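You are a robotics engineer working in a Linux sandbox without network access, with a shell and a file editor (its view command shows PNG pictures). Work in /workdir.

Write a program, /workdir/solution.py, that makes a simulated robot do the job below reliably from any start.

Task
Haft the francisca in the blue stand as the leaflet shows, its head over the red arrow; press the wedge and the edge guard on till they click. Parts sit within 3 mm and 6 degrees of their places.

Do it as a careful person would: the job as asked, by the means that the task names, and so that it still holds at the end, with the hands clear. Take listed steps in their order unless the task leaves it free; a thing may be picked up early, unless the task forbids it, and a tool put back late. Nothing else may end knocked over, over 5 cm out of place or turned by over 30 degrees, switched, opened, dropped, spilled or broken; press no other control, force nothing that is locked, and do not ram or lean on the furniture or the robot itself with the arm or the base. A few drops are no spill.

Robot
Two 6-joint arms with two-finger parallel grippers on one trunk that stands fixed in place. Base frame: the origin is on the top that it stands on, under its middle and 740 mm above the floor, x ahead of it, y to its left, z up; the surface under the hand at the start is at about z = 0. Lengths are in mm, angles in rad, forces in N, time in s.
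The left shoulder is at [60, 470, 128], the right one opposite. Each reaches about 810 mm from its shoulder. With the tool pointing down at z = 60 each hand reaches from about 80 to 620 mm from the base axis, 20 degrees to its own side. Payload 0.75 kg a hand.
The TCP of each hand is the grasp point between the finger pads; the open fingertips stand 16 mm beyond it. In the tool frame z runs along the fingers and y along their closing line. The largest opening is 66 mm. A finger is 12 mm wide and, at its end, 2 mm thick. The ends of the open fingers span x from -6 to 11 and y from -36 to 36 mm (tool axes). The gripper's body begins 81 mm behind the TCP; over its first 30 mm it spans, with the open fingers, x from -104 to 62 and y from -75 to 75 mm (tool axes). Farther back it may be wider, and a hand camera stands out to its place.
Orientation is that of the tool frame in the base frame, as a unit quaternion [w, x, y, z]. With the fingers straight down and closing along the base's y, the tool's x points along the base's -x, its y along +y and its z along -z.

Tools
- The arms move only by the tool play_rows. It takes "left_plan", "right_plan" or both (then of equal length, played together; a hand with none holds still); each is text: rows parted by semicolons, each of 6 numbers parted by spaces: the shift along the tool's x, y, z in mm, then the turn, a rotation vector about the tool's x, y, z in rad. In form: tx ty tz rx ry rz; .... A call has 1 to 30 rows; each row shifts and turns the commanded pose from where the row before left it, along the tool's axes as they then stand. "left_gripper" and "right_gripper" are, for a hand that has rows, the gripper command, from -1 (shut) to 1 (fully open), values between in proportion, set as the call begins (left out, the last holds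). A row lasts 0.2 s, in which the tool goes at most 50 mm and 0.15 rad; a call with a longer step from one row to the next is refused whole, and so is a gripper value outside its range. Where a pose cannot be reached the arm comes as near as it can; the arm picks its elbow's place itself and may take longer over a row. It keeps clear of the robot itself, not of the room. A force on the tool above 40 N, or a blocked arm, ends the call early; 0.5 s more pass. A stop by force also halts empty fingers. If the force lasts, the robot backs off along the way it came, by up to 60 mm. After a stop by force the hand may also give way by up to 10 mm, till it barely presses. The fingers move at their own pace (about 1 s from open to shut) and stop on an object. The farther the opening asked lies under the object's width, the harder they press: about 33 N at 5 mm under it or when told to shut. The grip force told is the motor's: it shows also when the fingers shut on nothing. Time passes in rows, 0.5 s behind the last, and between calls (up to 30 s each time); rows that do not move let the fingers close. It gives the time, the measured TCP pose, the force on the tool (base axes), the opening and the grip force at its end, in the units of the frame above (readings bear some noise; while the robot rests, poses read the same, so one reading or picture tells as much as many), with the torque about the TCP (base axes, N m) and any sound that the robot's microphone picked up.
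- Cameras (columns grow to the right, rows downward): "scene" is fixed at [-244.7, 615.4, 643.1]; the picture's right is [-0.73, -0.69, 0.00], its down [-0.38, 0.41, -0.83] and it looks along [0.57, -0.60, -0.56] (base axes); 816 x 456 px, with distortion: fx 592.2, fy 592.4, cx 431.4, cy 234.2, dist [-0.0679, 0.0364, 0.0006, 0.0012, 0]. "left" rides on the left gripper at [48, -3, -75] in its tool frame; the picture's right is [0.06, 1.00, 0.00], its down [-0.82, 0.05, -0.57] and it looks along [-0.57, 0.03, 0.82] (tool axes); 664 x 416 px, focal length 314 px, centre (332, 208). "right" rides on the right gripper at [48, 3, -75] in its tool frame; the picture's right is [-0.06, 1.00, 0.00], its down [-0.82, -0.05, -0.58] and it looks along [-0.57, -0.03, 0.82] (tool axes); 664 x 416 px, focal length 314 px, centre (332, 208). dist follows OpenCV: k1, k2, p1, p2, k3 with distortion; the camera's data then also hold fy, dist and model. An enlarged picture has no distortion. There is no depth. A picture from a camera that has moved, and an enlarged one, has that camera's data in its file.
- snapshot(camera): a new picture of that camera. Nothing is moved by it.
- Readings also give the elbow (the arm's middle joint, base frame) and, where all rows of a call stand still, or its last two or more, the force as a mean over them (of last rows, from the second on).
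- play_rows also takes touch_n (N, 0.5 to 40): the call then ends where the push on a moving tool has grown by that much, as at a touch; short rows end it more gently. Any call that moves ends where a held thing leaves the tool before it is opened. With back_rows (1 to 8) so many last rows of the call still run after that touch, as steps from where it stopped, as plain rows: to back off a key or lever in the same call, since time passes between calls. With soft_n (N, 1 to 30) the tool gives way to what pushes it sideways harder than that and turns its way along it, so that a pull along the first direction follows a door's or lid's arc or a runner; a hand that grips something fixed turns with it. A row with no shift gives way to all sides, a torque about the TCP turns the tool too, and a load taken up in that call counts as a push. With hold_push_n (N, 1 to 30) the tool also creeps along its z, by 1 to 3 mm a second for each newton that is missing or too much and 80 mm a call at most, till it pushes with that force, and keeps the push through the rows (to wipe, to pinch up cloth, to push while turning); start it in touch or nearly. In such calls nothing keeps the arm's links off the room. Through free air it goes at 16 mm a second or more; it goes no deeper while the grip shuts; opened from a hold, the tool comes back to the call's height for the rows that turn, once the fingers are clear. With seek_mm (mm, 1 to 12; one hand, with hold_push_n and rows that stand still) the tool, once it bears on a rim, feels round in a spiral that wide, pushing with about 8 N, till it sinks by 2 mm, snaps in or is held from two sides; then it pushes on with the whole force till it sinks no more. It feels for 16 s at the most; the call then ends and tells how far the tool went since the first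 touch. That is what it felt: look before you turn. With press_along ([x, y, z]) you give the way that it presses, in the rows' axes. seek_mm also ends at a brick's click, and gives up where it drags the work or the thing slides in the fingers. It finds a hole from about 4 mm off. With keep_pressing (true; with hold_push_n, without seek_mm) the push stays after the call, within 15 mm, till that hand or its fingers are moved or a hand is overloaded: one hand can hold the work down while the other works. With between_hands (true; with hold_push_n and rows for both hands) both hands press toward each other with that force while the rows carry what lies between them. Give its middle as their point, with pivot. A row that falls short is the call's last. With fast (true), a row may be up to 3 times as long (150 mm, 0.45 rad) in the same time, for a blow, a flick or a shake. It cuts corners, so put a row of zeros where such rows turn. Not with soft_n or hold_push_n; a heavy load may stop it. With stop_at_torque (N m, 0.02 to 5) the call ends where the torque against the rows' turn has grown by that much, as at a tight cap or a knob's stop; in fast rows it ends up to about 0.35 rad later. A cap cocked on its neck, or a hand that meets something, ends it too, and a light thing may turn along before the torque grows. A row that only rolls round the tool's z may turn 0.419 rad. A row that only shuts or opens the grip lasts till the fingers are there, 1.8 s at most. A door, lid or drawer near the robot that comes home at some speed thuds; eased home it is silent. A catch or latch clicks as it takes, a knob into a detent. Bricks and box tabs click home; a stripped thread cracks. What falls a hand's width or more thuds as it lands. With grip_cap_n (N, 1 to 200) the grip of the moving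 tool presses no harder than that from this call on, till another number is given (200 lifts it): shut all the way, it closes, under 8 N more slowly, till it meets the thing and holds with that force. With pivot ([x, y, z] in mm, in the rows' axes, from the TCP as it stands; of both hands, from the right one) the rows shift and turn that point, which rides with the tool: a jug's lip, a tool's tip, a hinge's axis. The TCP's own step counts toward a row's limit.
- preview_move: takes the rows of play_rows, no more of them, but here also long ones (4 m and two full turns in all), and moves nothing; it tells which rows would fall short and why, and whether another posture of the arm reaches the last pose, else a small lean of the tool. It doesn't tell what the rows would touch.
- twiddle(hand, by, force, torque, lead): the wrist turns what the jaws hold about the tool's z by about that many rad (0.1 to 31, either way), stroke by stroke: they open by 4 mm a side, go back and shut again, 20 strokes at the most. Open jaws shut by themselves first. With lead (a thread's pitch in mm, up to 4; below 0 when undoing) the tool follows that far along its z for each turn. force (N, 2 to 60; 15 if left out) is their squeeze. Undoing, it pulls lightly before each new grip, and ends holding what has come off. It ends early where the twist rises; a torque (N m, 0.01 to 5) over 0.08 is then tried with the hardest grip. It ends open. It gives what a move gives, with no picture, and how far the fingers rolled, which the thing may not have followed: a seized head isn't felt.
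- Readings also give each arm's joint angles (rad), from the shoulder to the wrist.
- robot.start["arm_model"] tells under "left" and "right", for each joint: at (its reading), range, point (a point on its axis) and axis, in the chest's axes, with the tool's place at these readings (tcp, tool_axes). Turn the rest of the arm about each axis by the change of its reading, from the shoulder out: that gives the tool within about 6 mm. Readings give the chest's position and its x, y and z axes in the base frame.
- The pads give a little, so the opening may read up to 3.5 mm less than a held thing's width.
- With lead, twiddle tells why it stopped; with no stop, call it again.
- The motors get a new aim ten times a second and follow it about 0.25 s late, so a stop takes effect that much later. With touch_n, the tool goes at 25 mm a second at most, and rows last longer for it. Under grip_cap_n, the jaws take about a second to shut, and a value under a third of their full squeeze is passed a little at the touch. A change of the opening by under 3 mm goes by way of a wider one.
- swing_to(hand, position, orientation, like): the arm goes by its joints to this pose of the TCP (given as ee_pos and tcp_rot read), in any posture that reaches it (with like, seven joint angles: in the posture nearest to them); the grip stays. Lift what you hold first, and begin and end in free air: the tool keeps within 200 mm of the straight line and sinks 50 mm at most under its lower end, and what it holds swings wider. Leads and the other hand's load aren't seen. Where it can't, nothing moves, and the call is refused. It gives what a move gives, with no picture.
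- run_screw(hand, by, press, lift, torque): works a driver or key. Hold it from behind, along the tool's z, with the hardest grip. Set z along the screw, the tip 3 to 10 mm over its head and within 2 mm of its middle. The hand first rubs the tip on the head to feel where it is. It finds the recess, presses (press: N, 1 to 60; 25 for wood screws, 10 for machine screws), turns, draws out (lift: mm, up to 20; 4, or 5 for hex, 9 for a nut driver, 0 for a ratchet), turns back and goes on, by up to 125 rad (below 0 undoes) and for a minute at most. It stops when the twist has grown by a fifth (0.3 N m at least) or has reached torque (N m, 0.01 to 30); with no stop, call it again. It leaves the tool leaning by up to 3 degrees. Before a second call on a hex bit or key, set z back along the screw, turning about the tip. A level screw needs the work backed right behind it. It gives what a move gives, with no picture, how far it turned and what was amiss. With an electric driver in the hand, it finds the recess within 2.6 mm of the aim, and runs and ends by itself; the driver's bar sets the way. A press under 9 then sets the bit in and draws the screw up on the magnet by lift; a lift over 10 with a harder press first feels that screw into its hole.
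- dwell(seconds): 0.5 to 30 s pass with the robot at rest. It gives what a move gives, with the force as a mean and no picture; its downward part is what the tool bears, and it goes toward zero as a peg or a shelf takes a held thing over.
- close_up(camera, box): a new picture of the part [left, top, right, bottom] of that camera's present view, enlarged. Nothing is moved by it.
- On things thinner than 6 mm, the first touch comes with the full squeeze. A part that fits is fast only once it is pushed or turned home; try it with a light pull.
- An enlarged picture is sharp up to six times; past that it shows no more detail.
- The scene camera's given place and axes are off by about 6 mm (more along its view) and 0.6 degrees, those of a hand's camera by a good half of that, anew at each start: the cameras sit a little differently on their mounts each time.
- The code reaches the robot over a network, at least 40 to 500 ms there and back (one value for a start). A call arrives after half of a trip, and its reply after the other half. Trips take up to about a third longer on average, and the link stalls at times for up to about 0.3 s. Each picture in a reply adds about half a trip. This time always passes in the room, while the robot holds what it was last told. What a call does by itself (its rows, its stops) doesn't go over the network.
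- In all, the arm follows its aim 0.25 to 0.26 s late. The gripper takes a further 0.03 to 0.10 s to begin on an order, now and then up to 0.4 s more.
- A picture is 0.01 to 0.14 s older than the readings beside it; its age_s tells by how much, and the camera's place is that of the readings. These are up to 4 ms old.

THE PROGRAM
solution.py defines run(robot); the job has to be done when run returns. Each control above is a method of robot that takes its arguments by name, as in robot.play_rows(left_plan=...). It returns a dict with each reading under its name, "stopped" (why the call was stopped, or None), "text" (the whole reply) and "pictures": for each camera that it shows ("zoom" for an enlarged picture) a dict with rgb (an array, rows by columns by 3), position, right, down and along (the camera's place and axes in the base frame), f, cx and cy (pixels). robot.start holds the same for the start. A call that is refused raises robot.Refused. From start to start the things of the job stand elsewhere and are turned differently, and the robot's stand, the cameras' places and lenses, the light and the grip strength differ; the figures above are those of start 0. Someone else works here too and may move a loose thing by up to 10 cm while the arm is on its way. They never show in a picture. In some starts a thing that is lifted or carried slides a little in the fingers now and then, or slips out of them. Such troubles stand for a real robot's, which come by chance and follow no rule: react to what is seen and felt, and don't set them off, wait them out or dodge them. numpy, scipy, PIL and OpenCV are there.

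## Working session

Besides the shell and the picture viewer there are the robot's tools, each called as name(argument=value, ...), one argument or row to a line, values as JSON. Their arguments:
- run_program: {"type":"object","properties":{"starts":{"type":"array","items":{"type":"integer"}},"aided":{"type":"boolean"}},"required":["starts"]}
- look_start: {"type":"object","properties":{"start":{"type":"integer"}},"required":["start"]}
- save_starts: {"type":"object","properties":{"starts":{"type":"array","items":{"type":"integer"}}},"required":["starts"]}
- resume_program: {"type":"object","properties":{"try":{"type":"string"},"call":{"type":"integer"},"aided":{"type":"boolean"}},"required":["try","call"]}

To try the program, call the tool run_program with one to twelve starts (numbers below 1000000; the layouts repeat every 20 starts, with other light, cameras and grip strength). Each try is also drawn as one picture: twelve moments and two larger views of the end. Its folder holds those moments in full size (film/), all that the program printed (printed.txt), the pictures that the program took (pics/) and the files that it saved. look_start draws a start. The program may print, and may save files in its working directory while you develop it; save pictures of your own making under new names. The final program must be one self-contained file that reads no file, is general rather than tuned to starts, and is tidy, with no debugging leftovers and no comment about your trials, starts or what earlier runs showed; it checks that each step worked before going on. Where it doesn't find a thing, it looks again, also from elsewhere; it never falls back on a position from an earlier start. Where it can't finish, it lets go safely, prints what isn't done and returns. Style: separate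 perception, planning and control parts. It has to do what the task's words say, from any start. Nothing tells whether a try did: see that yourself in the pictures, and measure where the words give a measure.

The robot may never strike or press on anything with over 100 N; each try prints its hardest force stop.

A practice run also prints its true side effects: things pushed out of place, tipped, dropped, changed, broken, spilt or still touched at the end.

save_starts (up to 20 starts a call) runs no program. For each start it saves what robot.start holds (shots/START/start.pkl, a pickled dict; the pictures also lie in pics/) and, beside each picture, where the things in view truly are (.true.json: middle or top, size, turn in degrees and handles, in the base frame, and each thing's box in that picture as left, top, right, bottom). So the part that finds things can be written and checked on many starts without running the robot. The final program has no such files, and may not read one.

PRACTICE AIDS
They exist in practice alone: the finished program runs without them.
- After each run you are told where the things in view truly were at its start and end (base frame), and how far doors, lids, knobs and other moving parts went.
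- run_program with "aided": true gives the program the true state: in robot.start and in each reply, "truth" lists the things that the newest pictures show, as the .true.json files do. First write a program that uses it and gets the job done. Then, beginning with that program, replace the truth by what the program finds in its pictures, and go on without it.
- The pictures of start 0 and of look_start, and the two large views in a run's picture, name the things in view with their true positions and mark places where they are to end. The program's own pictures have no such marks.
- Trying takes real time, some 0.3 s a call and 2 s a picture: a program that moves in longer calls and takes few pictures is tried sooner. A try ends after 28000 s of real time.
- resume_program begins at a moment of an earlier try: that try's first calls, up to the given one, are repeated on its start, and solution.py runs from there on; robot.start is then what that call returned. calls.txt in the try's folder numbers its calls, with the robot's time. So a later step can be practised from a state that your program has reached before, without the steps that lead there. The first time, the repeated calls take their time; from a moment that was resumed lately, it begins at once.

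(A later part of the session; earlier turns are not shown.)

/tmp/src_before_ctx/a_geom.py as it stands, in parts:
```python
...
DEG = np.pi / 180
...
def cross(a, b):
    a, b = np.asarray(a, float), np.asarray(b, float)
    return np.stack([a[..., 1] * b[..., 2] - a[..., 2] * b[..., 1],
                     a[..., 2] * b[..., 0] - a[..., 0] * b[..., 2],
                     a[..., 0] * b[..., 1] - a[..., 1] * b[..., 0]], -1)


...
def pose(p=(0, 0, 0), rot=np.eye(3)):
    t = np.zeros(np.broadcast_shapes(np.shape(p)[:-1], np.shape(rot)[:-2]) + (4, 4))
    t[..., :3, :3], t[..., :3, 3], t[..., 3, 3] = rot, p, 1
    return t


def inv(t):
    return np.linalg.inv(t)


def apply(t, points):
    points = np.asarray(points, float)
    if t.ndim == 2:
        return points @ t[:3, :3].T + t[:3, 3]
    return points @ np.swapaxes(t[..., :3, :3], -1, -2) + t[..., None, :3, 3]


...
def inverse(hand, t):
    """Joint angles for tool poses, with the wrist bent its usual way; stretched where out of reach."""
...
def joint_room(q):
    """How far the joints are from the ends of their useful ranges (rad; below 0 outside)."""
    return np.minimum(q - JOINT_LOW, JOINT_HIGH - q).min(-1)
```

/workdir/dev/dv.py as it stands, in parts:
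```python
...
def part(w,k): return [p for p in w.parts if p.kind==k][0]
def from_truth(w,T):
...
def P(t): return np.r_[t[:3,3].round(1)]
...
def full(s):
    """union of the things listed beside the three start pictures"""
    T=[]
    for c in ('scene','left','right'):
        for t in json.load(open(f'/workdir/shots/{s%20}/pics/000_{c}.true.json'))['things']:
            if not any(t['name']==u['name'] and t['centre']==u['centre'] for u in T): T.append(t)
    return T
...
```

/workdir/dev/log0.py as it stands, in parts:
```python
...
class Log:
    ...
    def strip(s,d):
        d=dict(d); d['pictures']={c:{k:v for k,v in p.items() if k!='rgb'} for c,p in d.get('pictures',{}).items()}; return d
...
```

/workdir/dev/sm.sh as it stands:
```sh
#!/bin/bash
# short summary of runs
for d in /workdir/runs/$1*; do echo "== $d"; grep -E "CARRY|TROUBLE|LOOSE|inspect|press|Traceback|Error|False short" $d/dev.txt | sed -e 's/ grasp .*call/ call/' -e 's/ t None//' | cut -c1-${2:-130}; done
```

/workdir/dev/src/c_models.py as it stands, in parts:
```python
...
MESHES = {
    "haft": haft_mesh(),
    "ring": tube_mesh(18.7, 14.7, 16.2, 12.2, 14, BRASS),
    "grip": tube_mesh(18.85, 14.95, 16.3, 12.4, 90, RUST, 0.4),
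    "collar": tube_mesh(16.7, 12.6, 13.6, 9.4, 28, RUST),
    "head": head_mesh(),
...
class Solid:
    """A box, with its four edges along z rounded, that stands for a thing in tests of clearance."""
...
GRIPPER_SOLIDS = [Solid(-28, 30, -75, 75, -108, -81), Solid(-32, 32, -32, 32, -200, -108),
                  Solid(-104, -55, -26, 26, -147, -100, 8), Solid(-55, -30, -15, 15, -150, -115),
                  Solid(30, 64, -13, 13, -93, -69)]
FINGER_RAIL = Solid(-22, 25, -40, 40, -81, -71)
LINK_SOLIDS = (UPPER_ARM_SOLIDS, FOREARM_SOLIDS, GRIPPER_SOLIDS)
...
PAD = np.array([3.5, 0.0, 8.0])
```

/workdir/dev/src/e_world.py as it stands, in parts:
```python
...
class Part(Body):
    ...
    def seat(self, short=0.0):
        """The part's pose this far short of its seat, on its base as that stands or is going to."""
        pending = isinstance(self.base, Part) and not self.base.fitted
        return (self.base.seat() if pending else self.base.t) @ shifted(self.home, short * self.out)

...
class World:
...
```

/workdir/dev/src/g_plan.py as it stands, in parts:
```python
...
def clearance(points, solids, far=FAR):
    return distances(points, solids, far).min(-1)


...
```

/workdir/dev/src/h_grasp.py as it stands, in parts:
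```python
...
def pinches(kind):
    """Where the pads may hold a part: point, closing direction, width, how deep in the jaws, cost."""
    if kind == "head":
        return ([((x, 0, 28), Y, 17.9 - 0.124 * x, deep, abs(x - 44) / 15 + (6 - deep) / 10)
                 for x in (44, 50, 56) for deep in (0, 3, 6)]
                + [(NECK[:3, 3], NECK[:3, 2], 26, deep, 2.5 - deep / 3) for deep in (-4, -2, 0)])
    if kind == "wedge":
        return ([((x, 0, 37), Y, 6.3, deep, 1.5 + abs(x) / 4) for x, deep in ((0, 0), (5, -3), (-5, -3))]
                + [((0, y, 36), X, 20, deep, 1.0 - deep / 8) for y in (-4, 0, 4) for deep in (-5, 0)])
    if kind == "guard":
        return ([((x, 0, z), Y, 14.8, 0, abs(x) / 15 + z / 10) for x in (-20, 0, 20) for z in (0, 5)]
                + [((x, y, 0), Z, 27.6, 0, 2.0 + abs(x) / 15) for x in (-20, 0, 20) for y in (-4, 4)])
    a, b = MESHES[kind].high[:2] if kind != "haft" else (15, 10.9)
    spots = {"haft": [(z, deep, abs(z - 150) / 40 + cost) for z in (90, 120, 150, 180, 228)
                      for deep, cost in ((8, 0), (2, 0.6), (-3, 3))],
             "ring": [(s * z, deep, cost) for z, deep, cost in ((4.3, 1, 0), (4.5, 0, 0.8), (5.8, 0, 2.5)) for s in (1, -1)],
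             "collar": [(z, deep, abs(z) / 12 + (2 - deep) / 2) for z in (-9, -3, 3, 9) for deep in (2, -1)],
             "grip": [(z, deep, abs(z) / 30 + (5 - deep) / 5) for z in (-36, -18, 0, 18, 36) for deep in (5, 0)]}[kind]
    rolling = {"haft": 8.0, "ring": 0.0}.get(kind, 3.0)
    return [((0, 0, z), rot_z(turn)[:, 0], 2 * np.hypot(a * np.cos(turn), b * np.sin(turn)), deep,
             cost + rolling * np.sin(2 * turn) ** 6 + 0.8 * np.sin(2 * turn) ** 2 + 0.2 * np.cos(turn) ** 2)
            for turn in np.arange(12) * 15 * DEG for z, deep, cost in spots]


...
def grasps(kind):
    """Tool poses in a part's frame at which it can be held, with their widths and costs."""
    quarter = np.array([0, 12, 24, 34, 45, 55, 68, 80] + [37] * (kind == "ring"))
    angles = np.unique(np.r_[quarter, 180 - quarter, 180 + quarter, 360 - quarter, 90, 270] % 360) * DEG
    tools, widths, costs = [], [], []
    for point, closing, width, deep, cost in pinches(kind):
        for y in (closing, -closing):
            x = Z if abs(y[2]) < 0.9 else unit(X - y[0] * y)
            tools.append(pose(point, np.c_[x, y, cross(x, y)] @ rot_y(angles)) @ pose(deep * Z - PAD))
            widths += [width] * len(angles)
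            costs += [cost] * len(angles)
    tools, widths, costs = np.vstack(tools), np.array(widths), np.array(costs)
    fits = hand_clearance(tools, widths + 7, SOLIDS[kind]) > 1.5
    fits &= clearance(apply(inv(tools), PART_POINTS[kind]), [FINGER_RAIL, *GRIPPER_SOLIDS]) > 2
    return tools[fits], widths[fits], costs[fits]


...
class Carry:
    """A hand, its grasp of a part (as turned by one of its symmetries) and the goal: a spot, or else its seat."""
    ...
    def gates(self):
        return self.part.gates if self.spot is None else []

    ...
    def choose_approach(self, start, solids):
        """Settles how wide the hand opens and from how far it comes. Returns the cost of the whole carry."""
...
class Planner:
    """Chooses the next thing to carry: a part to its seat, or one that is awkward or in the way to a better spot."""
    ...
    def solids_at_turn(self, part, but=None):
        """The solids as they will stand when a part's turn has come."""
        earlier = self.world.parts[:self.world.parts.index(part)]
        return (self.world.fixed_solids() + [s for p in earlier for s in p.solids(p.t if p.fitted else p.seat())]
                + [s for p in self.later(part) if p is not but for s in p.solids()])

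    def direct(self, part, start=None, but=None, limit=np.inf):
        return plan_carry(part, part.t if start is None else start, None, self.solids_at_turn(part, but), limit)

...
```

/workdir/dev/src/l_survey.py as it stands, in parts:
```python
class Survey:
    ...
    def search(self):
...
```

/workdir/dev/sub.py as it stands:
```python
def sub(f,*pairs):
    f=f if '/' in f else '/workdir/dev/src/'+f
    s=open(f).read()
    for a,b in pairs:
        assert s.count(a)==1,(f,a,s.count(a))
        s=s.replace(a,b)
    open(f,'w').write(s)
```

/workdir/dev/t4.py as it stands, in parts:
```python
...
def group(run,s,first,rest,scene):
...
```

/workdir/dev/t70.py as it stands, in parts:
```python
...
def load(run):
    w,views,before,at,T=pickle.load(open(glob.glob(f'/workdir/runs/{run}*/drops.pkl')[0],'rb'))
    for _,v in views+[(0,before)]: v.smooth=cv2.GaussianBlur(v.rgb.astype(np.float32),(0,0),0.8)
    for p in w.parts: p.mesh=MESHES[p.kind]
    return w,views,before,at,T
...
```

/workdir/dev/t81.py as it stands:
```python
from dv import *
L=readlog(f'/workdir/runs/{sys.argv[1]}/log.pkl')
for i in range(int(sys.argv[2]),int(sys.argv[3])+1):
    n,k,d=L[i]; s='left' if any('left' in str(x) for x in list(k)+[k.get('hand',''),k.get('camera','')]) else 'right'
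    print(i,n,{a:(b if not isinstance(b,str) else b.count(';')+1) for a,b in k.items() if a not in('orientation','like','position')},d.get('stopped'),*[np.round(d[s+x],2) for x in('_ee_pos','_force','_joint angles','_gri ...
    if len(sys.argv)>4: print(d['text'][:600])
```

View /workdir/pics/a.png

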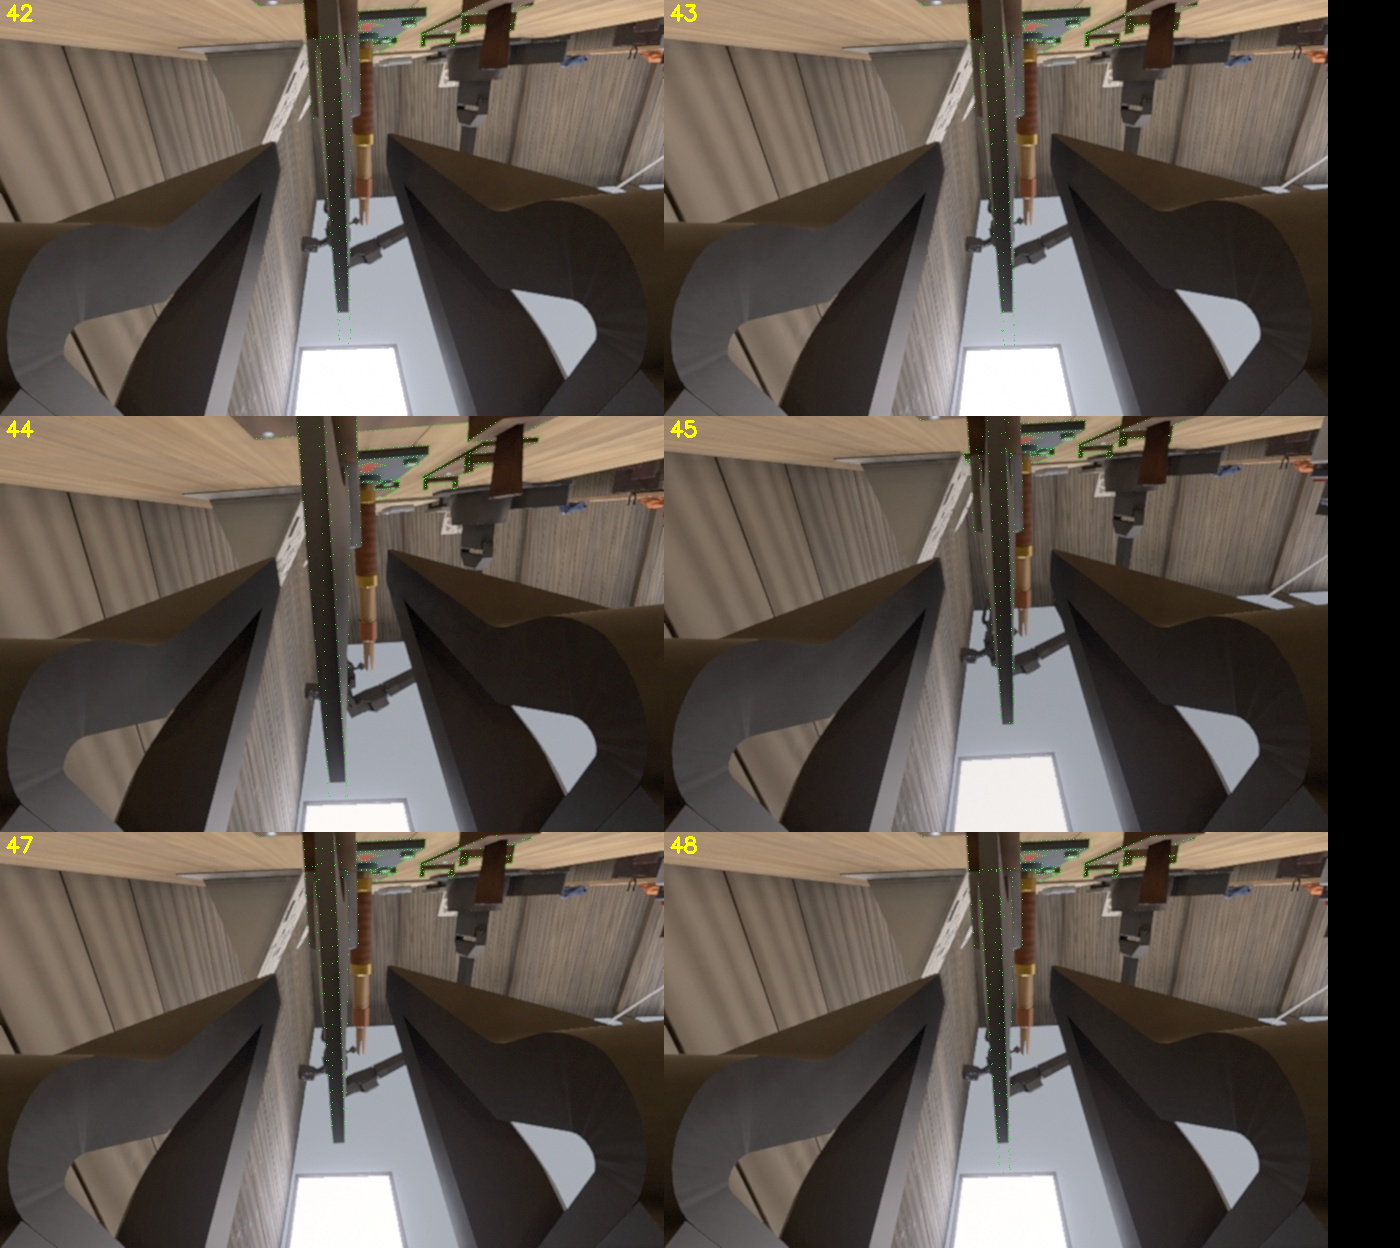

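```bash
cd /workdir/dev; cat > t94.py <<'EOF'
import glob,re
for f in sorted(glob.glob('/workdir/runs/0[34]*/dev.txt')):
    L=open(f).read().split('\n'); run=f.split('/')[3]
    if int(run[:3])<33: continue
    for i,l in enumerate(L):
        if l.startswith('CARRY head') and 'spot None' in l:
            blk=[]
            for m in L[i+1:]:
                if m.startswith('CARRY') or m.startswith('STATE'): break
                blk.append(m)
            g=re.search(r'grasp (\[.*?\])',l); fits=[]
            for m in blk:
                if m.strip().startswith('take'): break
                if 'fit' in m: fits.append(m)
            tk=[m for m in blk if m.strip().startswith('take')]; h=[m for m in blk if m.strip().startswith('hold')]
            print(run,int(run.split('start')[1])%20,l.split()[2],l.split()[4],g and g.group(1),re.search(r'E\[.*?\] \S+ \S+',fits[-1]).group(0) if fits and 'E[' in fits[-1] else '',tk[0].split()[-1] if tk else '',h[0].strip()[8:52] if h else '', 'LEFT' if any('left the tool' in m for m in blk) else '')
EOF
python t94.py | cut -c1-200
```

```text
033_start53 13 right 0.0 [48.   0.  28.5] E[-1.8 -2.9  1. ] y-1 t0/91 14.7 0.69 [ 1.6 -0.7 -0.9 -0.1 -1.6 -0.1] 14.7 E[ 
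033_start56 16 right 0.0 [40.9  0.  30.6] E[ 0.3  1.5 -1.4] y-1 t1/91 14.8 0.81 [-0.9 -0.3 -0.5 -0.2 -0.4 -0.1] 14.7 E[ 
034_start86 6 right 0.0 [48.   0.  28.5] E[-1.  -2.4  0.8] y-1 t1/91 14.8 0.81 [ 1.  -0.7 -0.9 -0.  -1.  -0.2] 14.7 E[ 
036_start40 0 right 0.0 [48.   0.  28.5] E[ 0.8 -0.   0.6] y-1 t0/91 14.4 0.75 [ 0.4 -0.6 -1.1 -0.6 -0.6  0.1] 14.4 E[ 
036_start41 1 right 0.7 [54.   0.  27.6] E[ 2.4  4.  -0.4] y-0 t1/91 14.5 0.79 [ 2.2  0.2  0.9  0.5 -0.8 -0.9] 14.5 E[ 
036_start42 2 right 0.7 [54.   0.  27.6] E[0.3 3.5 0.1] y-0 t1/91 14.6 0.77 [-0.2  0.2  1.   0.1 -0.4 -0.2] 14.5 E[ 
036_start48 8 right 0.0 [40.9  0.  30.6] E[-2.5 -2.  -1.9] y-1 t3/91 14.4 0.67 [ 3.9  0.7 -0.1 -0.2 -2.8 -1.5] 14.4 E[ 
036_start50 10 right 0.0 [40.9  0.  30.6] E[ 1.3  1.2 -1.1] y-1 t1/91 14.8 0.73 [ 0.9  0.3 -0.8  0.3 -0.5 -0.3] 14.6 E[ 
040_start94 14 right 0.4 [54.   0.  27.6] E[-1.1 -2.8 -0.1] y-1 t1/91 14.7 0.91 [ 0.7  0.   0.4  0.6 -0.9 -0.6] 14.7 E[ 
040_start94 14 right 2.5 [60.7  0.  35.4] E[ 3.1 -2.7 -1.8] y-84 t11/90   
040_start94 14 right 3.2 [64.1  0.  31.2] E[-0.  -5.3  8.5] y3 t9/89 13.3 0.93 [-5.9 -1.3  1.9 -2.5  7.6 -1. ] 13.3 E[ 
041_start91 11 right 1.3 [56.   0.  29.1] E[ 0.1 -1.3  0.8] y-1 t1/91 14.3 0.73 [-0.3  0.9  1.2  0.4  0.4  0.2] 14.2 E[ 
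041_start92 12 right 0.7 [48.   0.  28.5] E[-0.1 -0.3  0.3] y-1 t0/91 14.9 0.8 [-0.1  1.  -0.7 -0.2 -1.2 -1. ] 14.7 E[- 
041_start98 18 right 1.0 [54.   0.  27.6] E[-1.7 -2.  -0.2] y-2 t1/91 14.9 0.87 [ 1.9  0.4  0.9  0.6 -0.7 -0.3] 14.9 E[ 
043_start109 9 right 0.7 [48.   0.  28.5] E[0.1 1.6 0.8] y-1 t0/91 14.9 0.86 [ 1.6  0.4 -0.2 -0.6 -1.5 -0.7] 14.5 E[ 
043_start111 11 right 1.3 [54.   0.  27.6] E[ 0.3 -2.1 -0.7] y-1 t1/91 14.4 0.81 [-0.4  0.9  1.8  0.5  0.4 -0.7] 14.4 E[ 
043_start112 12 right 0.7 [48.   0.  28.5] E[0.3 8.3 2.5] y-3 t3/91   
043_start112 12 right 1.3 [56.1  0.  27.9] E[ 3.5  4.6 -1.4] y0 t1/91   
043_start112 12 right 1.3 [43.8  0.  36.7] E[ 2.9  4.2 -3.1] y-38 t3/91 15.8 0.64 [ 5.6  0.1 -4.   0.2 -8.6 -0.6] 15.8 E[ 
043_start112 12 right 0.7 [48.   0.  28.5] E[4.2 4.1 0.8] y1 t1/90 14.9 0.9 [ 0.4  1.9 -0.2 -0.6  0.2 -0.1] 14.9 E[4 
043_start115 15 right 1.3 [54.   0.  27.6] E[-1.5 -1.1 -0.1] y-1 t0/91 14.8 0.84 [ 1.5 -0.7  0.  -0.  -0.9 -0.4] 14.7 E[ 
043_start118 18 right 1.0 [54.   0.  27.6] E[-0.7 -1.9 -0.4] y-1 t1/91 14.7 0.88 [ 1.8  1.3  1.5  0.3 -0.2  0.2] 14.7 E[ 
043_start119 19 right 1.3 [56.1  0.  27.9] E[-0.2  1.4 -0.9] y-1 t2/91 14.3  LEFT
043_start122 2 right 1.2 [54.   0.  27.6] E[ 1.  -1.1 -0.3] y-1 t1/91 14.6 0.88 [-1.2  0.3  0.5  0.3  1.2 -0.4] 14.6 E[ 
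043_start127 7 right 0.4 [40.9  0.  30.6] E[ 1.8  1.7 -2.2] y-1 t2/91 14.9 0.79 [ 0.   1.  -0.8  0.2 -1.6 -1. ] 15.0 E[ 
044_start112 12 right 0.8 [48.   0.  28.5] E[4.  2.1 0.9] y-0 t1/91 14.8 0.81 [ 0.1 -0.5 -0.3 -0.4 -0.3  1. ] 14.8 E[ 
044_start112 12 right 1.9 [60.   0.  28.5] E[2.6 1.6 1.9] y3 t0/90 13.1 0.82 [ 0.2  0.3  0.1 -0.3 -0.   1.1] 13.1 E[ 
044_start119 19 right 2.8 [63.1  0.  33.1] E[-0.7 -6.2 -2.3] y-1 t3/91 12.6  LEFT
044_start119 19 right 4.7 [63.1  0.  33.1] E[-0.7  6.3  4.2] y-16 t6/91   
044_start119 19 right 6.3 [63.1  0.  33.1] E[-0.5 -4.9  5.4] y17 t4/91 12.5  LEFT
044_start119 19 right 7.7 [63.1  0.  33.1] E[-0.2 -5.8 -4.5] y3 t6/91 12.6  LEFT
044_start119 19 right 9.3 [63.1  0.  33.1] E[-3.5 -9.6 -3.6] y13 t4/91   
044_start119 19 right 9.2 [63.1  0.  33.1]    
044_start119 19 right 10.7 [63.1  0.  33.1] E[-3.4  1.2 -2.5] y-26 t4/91   
044_start119 19 right 10.6 [63.1  0.  33.1] E[ 2.7  0.4 -0.2] y-9 t0/91   
044_start119 19 right 12.3 [63.1  0.  33.1]    
044_start119 19 right 13.8 [63.1  0.  33.1] E[-0.3 -5.5 -3.9] y-4 t3/91 12.8 0.66 [ 5.   2.4 -2.  -0.4 -2.6 -1.4] 12.6 E[ 
044_start131 11 right 3.3 [63.1  0.  33.1] E[-0.5 -2.9  1.8] y-1 t1/91 13.4 0.5 [  4.6   2.2 -11.7  -0.3  -6.9  -1.9] 13 
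044_start135 15 right 4.1 [60.2  0.  32.5] E[-0.3 -4.4  2.3] y-1 t2/91 13.7 0.56 [-7.7  1.7 47.3 -3.8 45.7 -2.1] 13.7 E[ 
044_start135 15 left 10.3 [38.7 -8.6 24.8] E[ 0.7 -1.6  1.8] y-89 t89/96   
044_start138 18 right 1.7 [54.   0.  28.5] E[-0.8 -0.5  0.2] y-1 t1/91 14.6 0.88 [ 0.3  0.3 -0.5 -0.3 -2.1 -0.2] 14.6 E[ 
044_start147 7 right 0.5 [40.9  0.  30.6] E[ 1.   1.7 -1.4] y-1 t1/91 14.8 0.77 [ 0.8 -1.3 -0.6 -1.5 -0.2 -0.6] 14.8 E[ 
```

```bash
cd /workdir/dev; grep -n -A14 "CARRY head" /workdir/runs/043_start119/dev.txt | cut -c1-200 | head -40; grep -l FINGER_RAIL *.py; cat t93.py; cat t30.py
```

```text
185:CARRY head right cost 1.3 spot None w 12 open 34 back 50 grasp [56.1  0.  27.9] call 252 t None
186-  travel left [424. 406. 351.] err 1.4 call 253
187-  travel right [ 400. -271.   91.] err 0.6 call 257
188-   fit 38 head [0.55] E[-0.3  0.4  0.6] y-1 t1/91 L 0.68 arm 1.5/0.2
189-   fit 39 head [0.7] E[-0.2  1.4 -0.9] y-1 t2/91 L 0.88 arm 0.4/0.1
190-  take [ 0.1  1.2 -6.9  0.1  0.2 -0. ] width 14.3
191-  !! TROUBLE the right arm was stopped: stopped in row 20 (right hand): the held thing left the tool; the commanded pose is now the measured one call 266
192-  !! TROUBLE the head has slipped out of the fingers call 268
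193-STATE 7 call 270
194-  travel right [ 423. -405.  352.] err 1.9 call 272
195-  travel right [ 396. -314.  202.] err 1.1 call 275
196-  locate right True [-0.7  0.6  0.9  0.2 -0.  -0. ]
197-  identify 4 [425. 120.  11.] 2 False
198-  identify 4 [520. 125.  46.] 2 False
199-  travel right [ 424. -407.  349.] err 1.7 call 278
from dv import *
for s in (7,8,10,16,11):
    st=pickle.load(open(f'../shots/{s%20}/start.pkl','rb')); w=World(st,st['pictures']); from_truth(w,full(s)); pl=Planner(w)
    for k in ('haft','guard'):
        c=pl.direct(part(w,k)); print(s,k,c and (c.side,round(c.cost,1),P(c.grasp).round()))
from dv import *
hp=lambda t:(round(np.arctan2(t[1,2],t[0,2])/DEG),round(-np.arcsin(t[2,2])/DEG))
NOISE=int(os.environ.get('NOISE',0)); MOVE=int(os.environ.get('MOVE',0))
def jitter(p,rng):
    t=shifted(p.t,rng.normal(size=3)*[1.5,1.5,0.8])
    t=turned(t,rng.normal(size=3)*DEG*[1,1,2],t[:3,3])
    if p.kind in TUBES and abs(t[2,2])<0.9: t=t@pose(rot=rot_z(rng.uniform(-12,12)*DEG))
    p.put(t)
for s in map(int,sys.argv[1:]):
    st=pickle.load(open(f'../shots/{s%20}/start.pkl','rb')); w=World(st,st['pictures']); from_truth(w,full(s)); pl=Planner(w); t0=time.time(); log=[]
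    rng=np.random.default_rng(s)
    for p in w.parts:
        if p.kind in TUBES and abs(p.t[2,2])<0.9 and p.t[2,3]>0:
            low=apply(p.t,p.mesh.v)[:,2].min()
        if NOISE and p.kind not in PLACES: jitter(p,rng); lay_flat(w,p)
    if MOVE:
        p=[q for q in w.parts if q.kind not in PLACES][rng.integers(5)]
        for _ in range(200):
            d=rng.uniform(-100,100,3)*[1,1,0]; t=shifted(p.t,d); pts=apply(t,p.mesh.v); g=w.ground(pts); t=shifted(t,(g.max()-pts[:,2].min())*Z)
            if 40<np.linalg.norm(d)<100 and np.ptp(g)<1 and clearance(apply(shifted(t,8*Z),PART_POINTS[p.kind]),w.solids([p]))>6:
                p.put(t); log.append('MOVED %s %s'%(p.kind,P(t))); break
    def do(c):
        p=c.part; log.append('%s%s %s %.1f'%(p.kind,'' if c.spot is None else '>'+str(P(c.spot).round().astype(int)),c.side[0],c.cost))
        if c.spot is None: p.put(p.seat()); p.fitted=True
        else: p.put(c.spot); p.moves+=1
    for p in w.parts:
        pl.choose_ring(p)
        for k in range(5):
            c=pl.next_carry(p)
            if c is None: log.append('!!'+p.kind); break
            if c.spot is None: break
            do(c)
    log.append('|')
    for p in w.parts:
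        if NOISE and p.kind not in PLACES: jitter(p,rng)
        pl.choose_ring(p)
        while not p.fitted:
            c=pl.next_carry(p)
            if c is None: log.append('!!'+p.kind); p.put(p.seat()); p.fitted=True; break
            do(c)
    print(s,round(time.time()-t0),'; '.join(l for l in log if '>' in l or '!' in l or l=='|' or 'MOVED' in l or float(l.split()[-1])>4.5),flush=True)
```

```bash
cd /workdir/dev; sed -i "s/tk\[0\].split()\[-1\] if tk else ''/tk[0].strip() if tk else ''/" t94.py; sed -i 's/<33: continue/<20: continue/; s/0\[34\]\*/0[234]*/' t94.py; python t94.py | grep take | cut -c1-140; python t81.py 043_start119 258 266 | cut -c1-200
```

```text
029_start37 17 right 0.7 [56.   0.  29.1] E[ 0.1  0.2 -0.8] y-3 t4/91 take [-3.2  1.2 -2.2 -0.3 -0.1  0.3] width 14.5 0.51 [ 2.  -0.2 -0.2  
029_start5 5 right 0.5 [54.   0.  27.6] E[ 0.  -2.6 -0.2] y-1 t1/91 take [ 0.9  0.1  0.4  0.1  0.  -0.1] width 14.3 0.71 [ 0.2 -0.4  1.   0.
030_start43 3 right 0.3 [40.9  0.  30.6] E[-2.   0.7 -2.3] y-2 t3/91 take [ 0.4  0.7 -0.3 -0.1  0.1 -0.1] width 14.6 0.65 [ 0.5 -0.6 -0.6  0
030_start45 5 right 0.4 [54.   0.  27.6] E[-1.8 -0.9 -0.7] y-3 t3/91 take [ 0.9  0.5  0.   0.   0.3 -0.2] width 14.9 0.66 [ 1.7  0.9  1.8  2
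032_start44 4 right 0.4 [54.   0.  27.6] E[0.2 3.  0.1] y-0 t0/91 take [ 0.7  1.3  0.2 -0.1  0.1 -0.3] width 14.5 0.81 [ 0.7  1.7  1.6  0.5 
033_start53 13 right 0.0 [48.   0.  28.5] E[-1.8 -2.9  1. ] y-1 t0/91 take [ 0.1 -0.5  0.8  0.1  0.2  0.1] width 14.7 0.69 [ 1.6 -0.7 -0.9 -
033_start56 16 right 0.0 [40.9  0.  30.6] E[ 0.3  1.5 -1.4] y-1 t1/91 take [-1.   0.7  0.9 -0.2 -0.3 -0.3] width 14.8 0.81 [-0.9 -0.3 -0.5 -
034_start86 6 right 0.0 [48.   0.  28.5] E[-1.  -2.4  0.8] y-1 t1/91 take [ 0.8 -0.6  0.5 -0.2  0.1 -0.2] width 14.8 0.81 [ 1.  -0.7 -0.9 -0
036_start40 0 right 0.0 [48.   0.  28.5] E[ 0.8 -0.   0.6] y-1 t0/91 take [-0.4 -0.1  1.2  0.2 -0.1 -0.2] width 14.4 0.75 [ 0.4 -0.6 -1.1 -0
036_start41 1 right 0.7 [54.   0.  27.6] E[ 2.4  4.  -0.4] y-0 t1/91 take [ 0.1  1.1  1.1 -0.2  0.3  0.2] width 14.5 0.79 [ 2.2  0.2  0.9  0
036_start42 2 right 0.7 [54.   0.  27.6] E[0.3 3.5 0.1] y-0 t1/91 take [-0.1  0.2  0.3 -0.2 -0.   0.4] width 14.6 0.77 [-0.2  0.2  1.   0.1 
036_start48 8 right 0.0 [40.9  0.  30.6] E[-2.5 -2.  -1.9] y-1 t3/91 take [ 0.1  0.6  0.7  0.  -0.3 -0.3] width 14.4 0.67 [ 3.9  0.7 -0.1 -0
036_start50 10 right 0.0 [40.9  0.  30.6] E[ 1.3  1.2 -1.1] y-1 t1/91 take [ 0.2  0.5 -0.3  0.   0.1 -0.1] width 14.8 0.73 [ 0.9  0.3 -0.8  
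040_start94 14 right 0.4 [54.   0.  27.6] E[-1.1 -2.8 -0.1] y-1 t1/91 take [ 0.5 -0.4  1.1 -0.2  0.  -0.5] width 14.7 0.91 [ 0.7  0.   0.4  
040_start94 14 right 3.2 [64.1  0.  31.2] E[-0.  -5.3  8.5] y3 t9/89 take [-0.3 -0.9  0.3  0.3 -0.1  0.3] width 13.3 0.93 [-5.9 -1.3  1.9 -2
041_start91 11 right 1.3 [56.   0.  29.1] E[ 0.1 -1.3  0.8] y-1 t1/91 take [-0.7  0.9 -1.5  0.   0.3  0.1] width 14.3 0.73 [-0.3  0.9  1.2  
041_start92 12 right 0.7 [48.   0.  28.5] E[-0.1 -0.3  0.3] y-1 t0/91 take [ 0.2  0.7  0.4 -0.3 -0.1 -0.1] width 14.9 0.8 [-0.1  1.  -0.7 -0
041_start98 18 right 1.0 [54.   0.  27.6] E[-1.7 -2.  -0.2] y-2 t1/91 take [ 0.2  0.1  0.8 -0.  -0.  -0.1] width 14.9 0.87 [ 1.9  0.4  0.9  
043_start109 9 right 0.7 [48.   0.  28.5] E[0.1 1.6 0.8] y-1 t0/91 take [-0.9  0.4  0.3  0.2 -0.1 -0.3] width 14.9 0.86 [ 1.6  0.4 -0.2 -0.6
043_start111 11 right 1.3 [54.   0.  27.6] E[ 0.3 -2.1 -0.7] y-1 t1/91 take [ 0.8  0.6  0.8 -0.2 -0.1 -0.2] width 14.4 0.81 [-0.4  0.9  1.8 
043_start112 12 right 1.3 [43.8  0.  36.7] E[ 2.9  4.2 -3.1] y-38 t3/91 take [-2.5 -2.1 -3.9  0.8 -0.3  0.3] width 15.8 0.64 [ 5.6  0.1 -4. 
043_start112 12 right 0.7 [48.   0.  28.5] E[4.2 4.1 0.8] y1 t1/90 take [-0.1  0.2 -1.2 -0.  -0.  -0.6] width 14.9 0.9 [ 0.4  1.9 -0.2 -0.6 
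043_start115 15 right 1.3 [54.   0.  27.6] E[-1.5 -1.1 -0.1] y-1 t0/91 take [-0.8 -0.8  0.6 -0.1 -0.1 -0.1] width 14.8 0.84 [ 1.5 -0.7  0.  
043_start118 18 right 1.0 [54.   0.  27.6] E[-0.7 -1.9 -0.4] y-1 t1/91 take [-0.2  1.3 -0.2 -0.2  0.2 -0.1] width 14.7 0.88 [ 1.8  1.3  1.5 
043_start119 19 right 1.3 [56.1  0.  27.9] E[-0.2  1.4 -0.9] y-1 t2/91 take [ 0.1  1.2 -6.9  0.1  0.2 -0. ] width 14.3  LEFT
043_start122 2 right 1.2 [54.   0.  27.6] E[ 1.  -1.1 -0.3] y-1 t1/91 take [ 0.   0.2  0.1 -0.3  0.  -0. ] width 14.6 0.88 [-1.2  0.3  0.5  
043_start127 7 right 0.4 [40.9  0.  30.6] E[ 1.8  1.7 -2.2] y-1 t2/91 take [ 0.4  0.3  0.5  0.1  0.2 -0. ] width 14.9 0.79 [ 0.   1.  -0.8  
044_start112 12 right 0.8 [48.   0.  28.5] E[4.  2.1 0.9] y-0 t1/91 take [ 0.5 -1.6  0.8  0.1 -0.2 -0.4] width 14.8 0.81 [ 0.1 -0.5 -0.3 -0.
044_start112 12 right 1.9 [60.   0.  28.5] E[2.6 1.6 1.9] y3 t0/90 take [-0.1 -0.5 -0.1 -0.  -0.1  0.2] width 13.1 0.82 [ 0.2  0.3  0.1 -0.3
044_start119 19 right 2.8 [63.1  0.  33.1] E[-0.7 -6.2 -2.3] y-1 t3/91 take [-0.1  0.7  0.3 -0.3  0.2  0. ] width 12.6  LEFT
044_start119 19 right 6.3 [63.1  0.  33.1] E[-0.5 -4.9  5.4] y17 t4/91 take [ 0.1 -0.1 -0.4  0.1  0.  -0. ] width 12.5  LEFT
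044_start119 19 right 7.7 [63.1  0.  33.1] E[-0.2 -5.8 -4.5] y3 t6/91 take [-0.3  0.4  0.1 -0.2 -0.1 -0.1] width 12.6  LEFT
044_start119 19 right 13.8 [63.1  0.  33.1] E[-0.3 -5.5 -3.9] y-4 t3/91 take [ 1.1 -0.8  0.2  0.1  0.  -0.2] width 12.8 0.66 [ 5.   2.4 -2. 
044_start131 11 right 3.3 [63.1  0.  33.1] E[-0.5 -2.9  1.8] y-1 t1/91 take [ 0.3 -0.7 -0.3  0.1  0.1  0.1] width 13.4 0.5 [  4.6   2.2 -11.
044_start135 15 right 4.1 [60.2  0.  32.5] E[-0.3 -4.4  2.3] y-1 t2/91 take [-0.6 -0.8  0.6  0.1 -0.2 -0. ] width 13.7 0.56 [-7.7  1.7 47.3 
044_start138 18 right 1.7 [54.   0.  28.5] E[-0.8 -0.5  0.2] y-1 t1/91 take [ 0.4  0.5  0.9 -0.   0.  -0.3] width 14.6 0.88 [ 0.3  0.3 -0.5 
044_start147 7 right 0.5 [40.9  0.  30.6] E[ 1.   1.7 -1.4] y-1 t1/91 take [-0.5  1.   0.4 -0.1  0.1 -0. ] width 14.8 0.77 [ 0.8 -1.3 -0.6 -
258 snapshot {'camera': 1} None
259 play_rows {'right_plan': 4} None [ 412.1 -256.5   83.7] [-7.5 -1.4  2.1] [0.12 0.27 0.   2.1  1.29 1.08 0.84] 33.9
260 snapshot {'camera': 1} None
261 play_rows {'right_plan': 4} None [ 415.6 -243.7   75.7] [ 2.8 -0.4  4. ] [0.15 0.31 0.   2.1  1.36 1.06 0.77] 33.9
262 play_rows {'right_plan': 3} None [ 419.2 -242.9   74.8] [ 0.7 -6.3  9.9] [0.15 0.31 0.   2.11 1.39 1.04 0.76] 33.9
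263 play_rows {'right_plan': 3} None [ 418.9 -243.    74.6] [ -6.7 -11.4  14.5] [0.15 0.31 0.   2.11 1.38 1.05 0.76] 33.9
264 play_rows {'right_plan': 3} None [ 419.7 -243.1   74.2] [ -5.3 -12.4  17.1] [0.15 0.31 0.   2.1  1.38 1.04 0.77] 33.9
265 play_rows {'right_plan': 1, 'right_gripper': -1.0} None [ 415.2 -242.6   74.1] [-11.5 -18.   20.9] [0.15 0.31 0.   2.1  1.36 1.06 0.77] 14.3
266 play_rows {'right_plan': 23} stopped in row 20 (right hand): the held thing left the tool; the commanded pose is now the measured one [ 411.6 -238.   142.7] [-0.3  0.8  3.2] [0.16 0.16 0.   2.04 1
```

```bash
cd /workdir/dev; cat > t95.py <<'EOF'
from dv import *
for s in (19,11,15,5,1):
    st=pickle.load(open(f'../shots/{s%20}/start.pkl','rb')); w=World(st,st['pictures']); from_truth(w,full(s)); p=part(w,'head')
    print(s)
    for a in (12,24,34,40,45,50,55,68):
        for sg in (1,-1):
            z=np.array([-np.cos(a*DEG),0,-np.sin(a*DEG)]); x=sg*np.array([-np.sin(a*DEG),0,np.cos(a*DEG)]); g=pose((56,0,29),np.c_[x,cross(z,x),z])
            r=[joint_room(inverse('right',t@g)) for t in (p.t@g@pose(-50*Z)@inv(g),p.t,p.seat(p.gates[0]+30),p.seat(p.gates[0]+14),p.seat())]
            if sg==1: print('  ',a,sg,np.round(r,2))
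EOF
python t95.py; sed -n 1,200p src/a_geom.py | grep -n -A22 "def inverse\|def joint_room" | head -80
```

```text
19
   12 1 [0.68 0.66 0.51 0.5  0.5 ]
   24 1 [0.76 0.77 0.59 0.57 0.48]
   34 1 [0.79 0.73 0.54 0.61 0.56]
   40 1 [0.78 0.67 0.4  0.48 0.65]
   45 1 [0.75 0.63 0.25 0.35 0.58]
   50 1 [0.72 0.6  0.05 0.19 0.49]
   55 1 [ 0.71  0.58 -0.35 -0.05  0.4 ]
   68 1 [ 0.75  0.61 -0.35 -0.35 -0.12]
11
   12 1 [0.56 0.57 0.42 0.41 0.42]
   24 1 [0.57 0.58 0.49 0.47 0.38]
   34 1 [0.6  0.61 0.57 0.61 0.46]
   40 1 [0.63 0.62 0.45 0.49 0.55]
   45 1 [0.66 0.57 0.37 0.4  0.53]
   50 1 [0.67 0.53 0.31 0.33 0.44]
   55 1 [0.66 0.51 0.18 0.28 0.37]
   68 1 [ 0.69  0.54 -0.35 -0.35  0.24]
15
   12 1 [0.38 0.39 0.31 0.31 0.33]
   24 1 [0.39 0.4  0.39 0.36 0.27]
   34 1 [0.42 0.43 0.49 0.52 0.36]
   40 1 [0.46 0.46 0.37 0.41 0.46]
   45 1 [0.49 0.49 0.3  0.32 0.44]
   50 1 [0.53 0.47 0.24 0.26 0.35]
   55 1 [0.57 0.45 0.19 0.21 0.28]
   68 1 [ 0.65  0.48 -0.31  0.01  0.16]
5
   12 1 [0.6  0.67 0.59 0.59 0.58]
   24 1 [0.76 0.75 0.64 0.62 0.54]
   34 1 [0.79 0.77 0.72 0.73 0.59]
   40 1 [0.81 0.75 0.61 0.65 0.66]
   45 1 [0.83 0.71 0.52 0.56 0.7 ]
   50 1 [0.8  0.67 0.4  0.48 0.61]
   55 1 [0.78 0.64 0.25 0.35 0.53]
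   68 1 [ 0.78  0.63 -0.35 -0.27  0.36]
1
   12 1 [0.6  0.67 0.59 0.59 0.58]
   24 1 [0.76 0.75 0.64 0.62 0.54]
   34 1 [0.79 0.77 0.72 0.73 0.59]
   40 1 [0.81 0.75 0.61 0.65 0.66]
   45 1 [0.83 0.71 0.52 0.56 0.7 ]
   50 1 [0.8  0.67 0.4  0.48 0.61]
   55 1 [0.78 0.64 0.25 0.35 0.53]
   68 1 [ 0.78  0.63 -0.35 -0.27  0.36]
156:def inverse(hand, t):
157-    """Joint angles for tool poses, with the wrist bent its usual way; stretched where out of reach."""
158-    s = SIDE[hand]
159-    w = t[..., :3, 3] - t[..., :3, 2] * HAND_LENGTH - SHOULDER[hand]
160-    heading, out = np.arctan2(w[..., 1], w[..., 0]), np.hypot(w[..., 0], w[..., 1])
161-    a, lean = np.linalg.norm(UPPER_ARM), np.arctan2(UPPER_ARM[0], UPPER_ARM[2])
162-    bend = np.arccos(np.clip(((w * w).sum(-1) - a * a - FOREARM ** 2) / (2 * a * FOREARM), -1, 1))
163-    lift = np.arctan2(out, w[..., 2]) - np.arctan2(FOREARM * np.sin(bend), a + FOREARM * np.cos(bend)) - lean
164-    m = np.swapaxes(rot_z(heading) @ rot_y(lift + bend + lean), -1, -2) @ t[..., :3, :3]
165-    return np.stack([s * heading, lift, bend + lean, s * np.arctan2(m[..., 1, 2], m[..., 0, 2]),
166-                     np.arccos(np.clip(m[..., 2, 2], -1, 1)), s * np.arctan2(m[..., 2, 1], -m[..., 2, 0])], -1)
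167-
168-
169:def joint_room(q):
170-    """How far the joints are from the ends of their useful ranges (rad; below 0 outside)."""
171-    return np.minimum(q - JOINT_LOW, JOINT_HIGH - q).min(-1)
```

```bash
cd /workdir/dev; python - <<'EOF'
from sub import sub
sub('c_models.py',("FINGER_RAIL = Solid(-22, 25, -40, 40, -81, -71)","FINGER_RAIL = Solid(-8, 25, -40, 40, -81, -71)"))
sub('h_grasp.py',("""        return ([((x, 0, 28), Y, 17.9 - 0.124 * x, deep, abs(x - 44) / 15 + (6 - deep) / 10)
                 for x in (44, 50, 56) for deep in (0, 3, 6)]""","""        return ([((x, 0, z), Y, 17.9 - 0.124 * x, deep, ((x - 44) / 9) ** 2 + (z - 28) / 12 + (6 - deep) / 10)
                 for x in (44, 50, 56) for z in (28, 33) for deep in (0, 3, 6)]"""),
("""    fits &= clearance(apply(inv(tools), PART_POINTS[kind]), [FINGER_RAIL, *GRIPPER_SOLIDS]) > 2
""","""    outline = np.vstack([MESHES[kind].v, np.linspace((96, 0, 69.8), (116.5, 0, 80.2), 8)]) if kind == "head" else PART_POINTS[kind]
    fits &= clearance(apply(inv(tools), outline), [FINGER_RAIL, *GRIPPER_SOLIDS]) > 2
"""))
EOF
cat > t96.py <<'EOF'
from dv import *
for s in range(20):
    st=pickle.load(open(f'../shots/{s%20}/start.pkl','rb')); w=World(st,st['pictures']); from_truth(w,full(s)); pl=Planner(w); p=part(w,'head')
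    c=pl.direct(p); print(s,c.side,round(c.cost,1),P(c.grasp).round(1),'dip',round(np.arctan2(-c.grasp[2,2],-c.grasp[0,2])/DEG),'cam',c.grasp[:3,0].round(1),'pad',apply(c.grasp,PAD).round(0))
EOF
python t96.py
```

```text
0 right 0.4 [48.   0.  28.5] dip 68 cam [-0.9  0.   0.4] pad [42.  0. 22.]
1 right 1.0 [54.   0.  27.6] dip 55 cam [-0.8  0.   0.6] pad [47.  0. 23.]
2 right 1.3 [54.   0.  27.6] dip 55 cam [-0.8  0.   0.6] pad [47.  0. 23.]
3 right 0.5 [48.   0.  28.5] dip 68 cam [-0.9  0.   0.4] pad [42.  0. 22.]
4 right 0.7 [48.   0.  28.5] dip 68 cam [-0.9  0.   0.4] pad [42.  0. 22.]
5 right 1.0 [54.   0.  27.6] dip 55 cam [-0.8  0.   0.6] pad [47.  0. 23.]
6 right 0.4 [48.   0.  28.5] dip 68 cam [-0.9  0.   0.4] pad [42.  0. 22.]
7 right 0.4 [40.9  0.  30.6] dip 80 cam [ 1.   0.  -0.2] pad [43.  0. 22.]
8 right 0.4 [40.9  0.  30.6] dip 80 cam [ 1.   0.  -0.2] pad [43.  0. 22.]
9 right 0.7 [48.   0.  28.5] dip 68 cam [-0.9  0.   0.4] pad [42.  0. 22.]
10 right 0.4 [40.9  0.  30.6] dip 80 cam [ 1.   0.  -0.2] pad [43.  0. 22.]
11 right 1.3 [54.   0.  27.6] dip 55 cam [-0.8  0.   0.6] pad [47.  0. 23.]
12 right 0.7 [48.   0.  28.5] dip 68 cam [-0.9  0.   0.4] pad [42.  0. 22.]
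13 right 0.4 [48.   0.  28.5] dip 68 cam [-0.9  0.   0.4] pad [42.  0. 22.]
14 right 0.8 [48.   0.  32.6] dip 55 cam [-0.8  0.   0.6] pad [41.  0. 28.]
15 right 1.1 [48.   0.  32.6] dip 55 cam [-0.8  0.   0.6] pad [41.  0. 28.]
16 right 0.4 [40.9  0.  30.6] dip 80 cam [ 1.   0.  -0.2] pad [43.  0. 22.]
17 right 1.3 [54.   0.  27.6] dip 55 cam [-0.8  0.   0.6] pad [47.  0. 23.]
18 right 0.8 [48.   0.  32.6] dip 55 cam [-0.8  0.   0.6] pad [41.  0. 28.]
19 right 1.6 [55.9  0.  34.5] dip 24 cam [ 0.4  0.  -0.9] pad [50.  0. 28.]
```

```bash
cd /workdir/dev; cat > t97.py <<'EOF'
from dv import *
s=19
st=pickle.load(open(f'../shots/{s%20}/start.pkl','rb')); w=World(st,st['pictures']); from_truth(w,full(s)); pl=Planner(w); p=part(w,'head')
tools,widths,costs=grasps('head'); S=pl.solids_at_turn(p)
for t,wd,c in zip(tools,widths,costs):
    dip=round(np.arctan2(-t[2,2],-t[0,2])/DEG)
    if abs(t[1,1])>0.9 and 20<dip<60 and c<2.2:
        cy=Carry(p,None,'right',pose(),t,wd); k=cy.choose_approach(p.t,S)
        if k<9: print(dip,P(t).round(1),'cam up' if t[2,0]>0 else 'cam down',apply(t,PAD).round(0),round(c,2),round(k,2),cy.back,cy.opening)
EOF
python t97.py | sort -n
```

```text
24 [55.9  0.  34.5] cam down [50.  0. 28.] 1.04 0.57 50.0 33.7
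24 [55.9  0.  39.5] cam down [50.  0. 33.] 1.46 0.57 50.0 33.7
24 [56.4  0.  37. ] cam down [51.  0. 31.] 2.19 0.76 50.0 32.956
24 [59.1  0.  33.2] cam down [53.  0. 27.] 2.08 0.76 50.0 32.956
45 [52.1  0.  36.2] cam up [44.  0. 33.] 1.02 0.7 50.0 34.444
45 [58.1  0.  36.2] cam up [50.  0. 33.] 1.46 0.71 50.0 33.7
```

```bash
cd /workdir/dev; python - <<'EOF'
from sub import sub
sub('h_grasp.py',("[(NECK[:3, 3], NECK[:3, 2], 26, deep, 2.5 - deep / 3) for deep in (-4, -2, 0)]","[(NECK[:3, 3], NECK[:3, 2], 26, deep, 0.5 - deep / 3) for deep in (-4, -2, 0)]"),
("""    outline = np.vstack([MESHES[kind].v, np.linspace((96, 0, 69.8), (116.5, 0, 80.2), 8)]) if kind == "head" else PART_POINTS[kind]
    fits &= clearance(apply(inv(tools), outline), [FINGER_RAIL, *GRIPPER_SOLIDS]) > 2
""","""    outline = PART_POINTS[kind]
    if kind == "head":
        outline = np.vstack([MESHES[kind].v, np.linspace((96, 0, 69.8), (116.5, 0, 80.2), 8)])
        costs = costs + 3 * np.maximum(tools[:, 2, 2] + 0.7, 0)     # it swivels in fingers that lie level
    fits &= clearance(apply(inv(tools), outline), [FINGER_RAIL, *GRIPPER_SOLIDS]) > 2
"""))
EOF
python t96.py | awk '{print $1,$3,$4,$5,$6,$7,$8,$9}' | tr '\n' ';'; ./sm.sh 044_start135 | tail -22; ./sm.sh 044_start138 | tail -12
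```

```text
0 0.4 [48. 0. 28.5] dip 68 cam;1 1.0 [54. 0. 27.6] dip 55 cam;2 1.3 [54. 0. 27.6] dip 55 cam;3 0.5 [48. 0. 28.5] dip 68 cam;4 0.7 [48. 0. 28.5] dip 68 cam;5 1.0 [54. 0. 27.6] dip 55 cam;6 0.4 [48. 0. 28.5] dip 68 cam;7 0.4 [40.9 0. 30.6] dip 80 cam;8 0.4 [40.9 0. 30.6] dip 80 cam;9 0.7 [48. 0. 28.5] dip 68 cam;10 0.4 [40.9 0. 30.6] dip 80 cam;11 1.3 [54. 0. 27.6] dip 55 cam;12 0.7 [48. 0. 28.5] dip 68 cam;13 0.4 [48. 0. 28.5] dip 68 cam;14 0.8 [48. 0. 32.6] dip 55 cam;15 1.1 [48. 0. 32.6] dip 55 cam;16 0.4 [40.9 0. 30.6] dip 80 cam;17 1.3 [54. 0. 27.6] dip 55 cam;18 0.8 [48. 0. 32.6] dip 55 cam;19 1.7 [52.1 0. 36.2] dip 45 cam;  press 2 short -0.4 off 2.2 turn 0.8 [0.2 1.6 4.3] []
  inspect True short 0.7 off 0.5 turn 1.4 twists [-0.4  2.2 -1.4]
CARRY ring left cost 4.6 spot None w 34 open 56 back 50 call 233
  press 2 short -0.8 off 1.5 turn 0.7 [0.6 1.5 7.6] []
  inspect True short 0.3 off 0.2 turn 5.4 twists [-0.2  2.2 -1.2  5.2]
  press 3 short -0.3 off 2.8 turn 1.3 [-2.9  4.9 11.6] []
  inspect True short 0.5 off 0.1 turn 4.2 twists [ 0.   2.2 -1.2  4. ]
CARRY collar left cost 0.8 spot None w 25 open 47 back 50 call 305
  press 2 short -0.9 off 1.7 turn 0.8 [ 1.3 -1.8  6.9] []
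  inspect True short -0.7 off 0.7 turn 0.6 twists [-0.8  2.2 -1.3  3.2  0. ]
CARRY head right cost 4.1 spot None w 11 open 33 back 50 call 339
  !! TROUBLE the head does not lie in the fingers as it should call 368
  !! TROUBLE there is no spot for the head call 370
  !! TROUBLE there is no spot for the head call 371
  press 3 short 256.3 off 0.4 turn 1.1 [-0.5 -3.2  3.9] []
CARRY head left cost 10.3 spot None w 26 open 48 back 50 call 396
CARRY guard right cost 0.0 spot [ 460.  -300.    13.4] w 15 open 37 back 50 call 400
  press 2 short 0.2 off 1.7 turn 0.6 [-0.8  1.8 13.2] ['thud']
  !! TROUBLE no hand can take the head from where it lies call 422
  !! TROUBLE no hand can take the head from where it lies call 425
  !! TROUBLE no hand can take the head from where it lies call 426
  !! TROUBLE no hand can take the head from where it lies call 427
CARRY guard right cost 0.0 spot [ 500.  -440.    13.4] w 15 open 37 back 50 call 353
  press 2 short 2.2 off 0.8 turn 0.5 [-7.4 -1.5 15.9] ['thud', 'thud']
CARRY guard right cost 0.0 spot [ 500.  -440.    13.4] w 15 open 37 back 50 call 372
  press 2 short -0.5 off 0.5 turn 0.2 [-0.5  0.  10.2] ['thud', 'thud']
CARRY guard right cost 0.0 spot [ 500.  -440.    13.4] w 15 open 37 back 50 call 393
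  press 2 short -0.2 off 0.9 turn 0.4 [-1.1  0.3 11. ] ['thud', 'thud']
CARRY guard right cost 0.0 spot [ 500.  -440.    13.4] w 15 open 37 back 50 call 412
  press 2 short -0.1 off 1.1 turn 0.3 [-3.5 -0.5  8. ] ['thud', 'thud']
  !! TROUBLE no hand can take the head from where it lies call 431
  !! TROUBLE no hand can take the head from where it lies call 434
  !! TROUBLE no hand can take the head from where it lies call 435
  !! TROUBLE no hand can take the head from where it lies call 436
```

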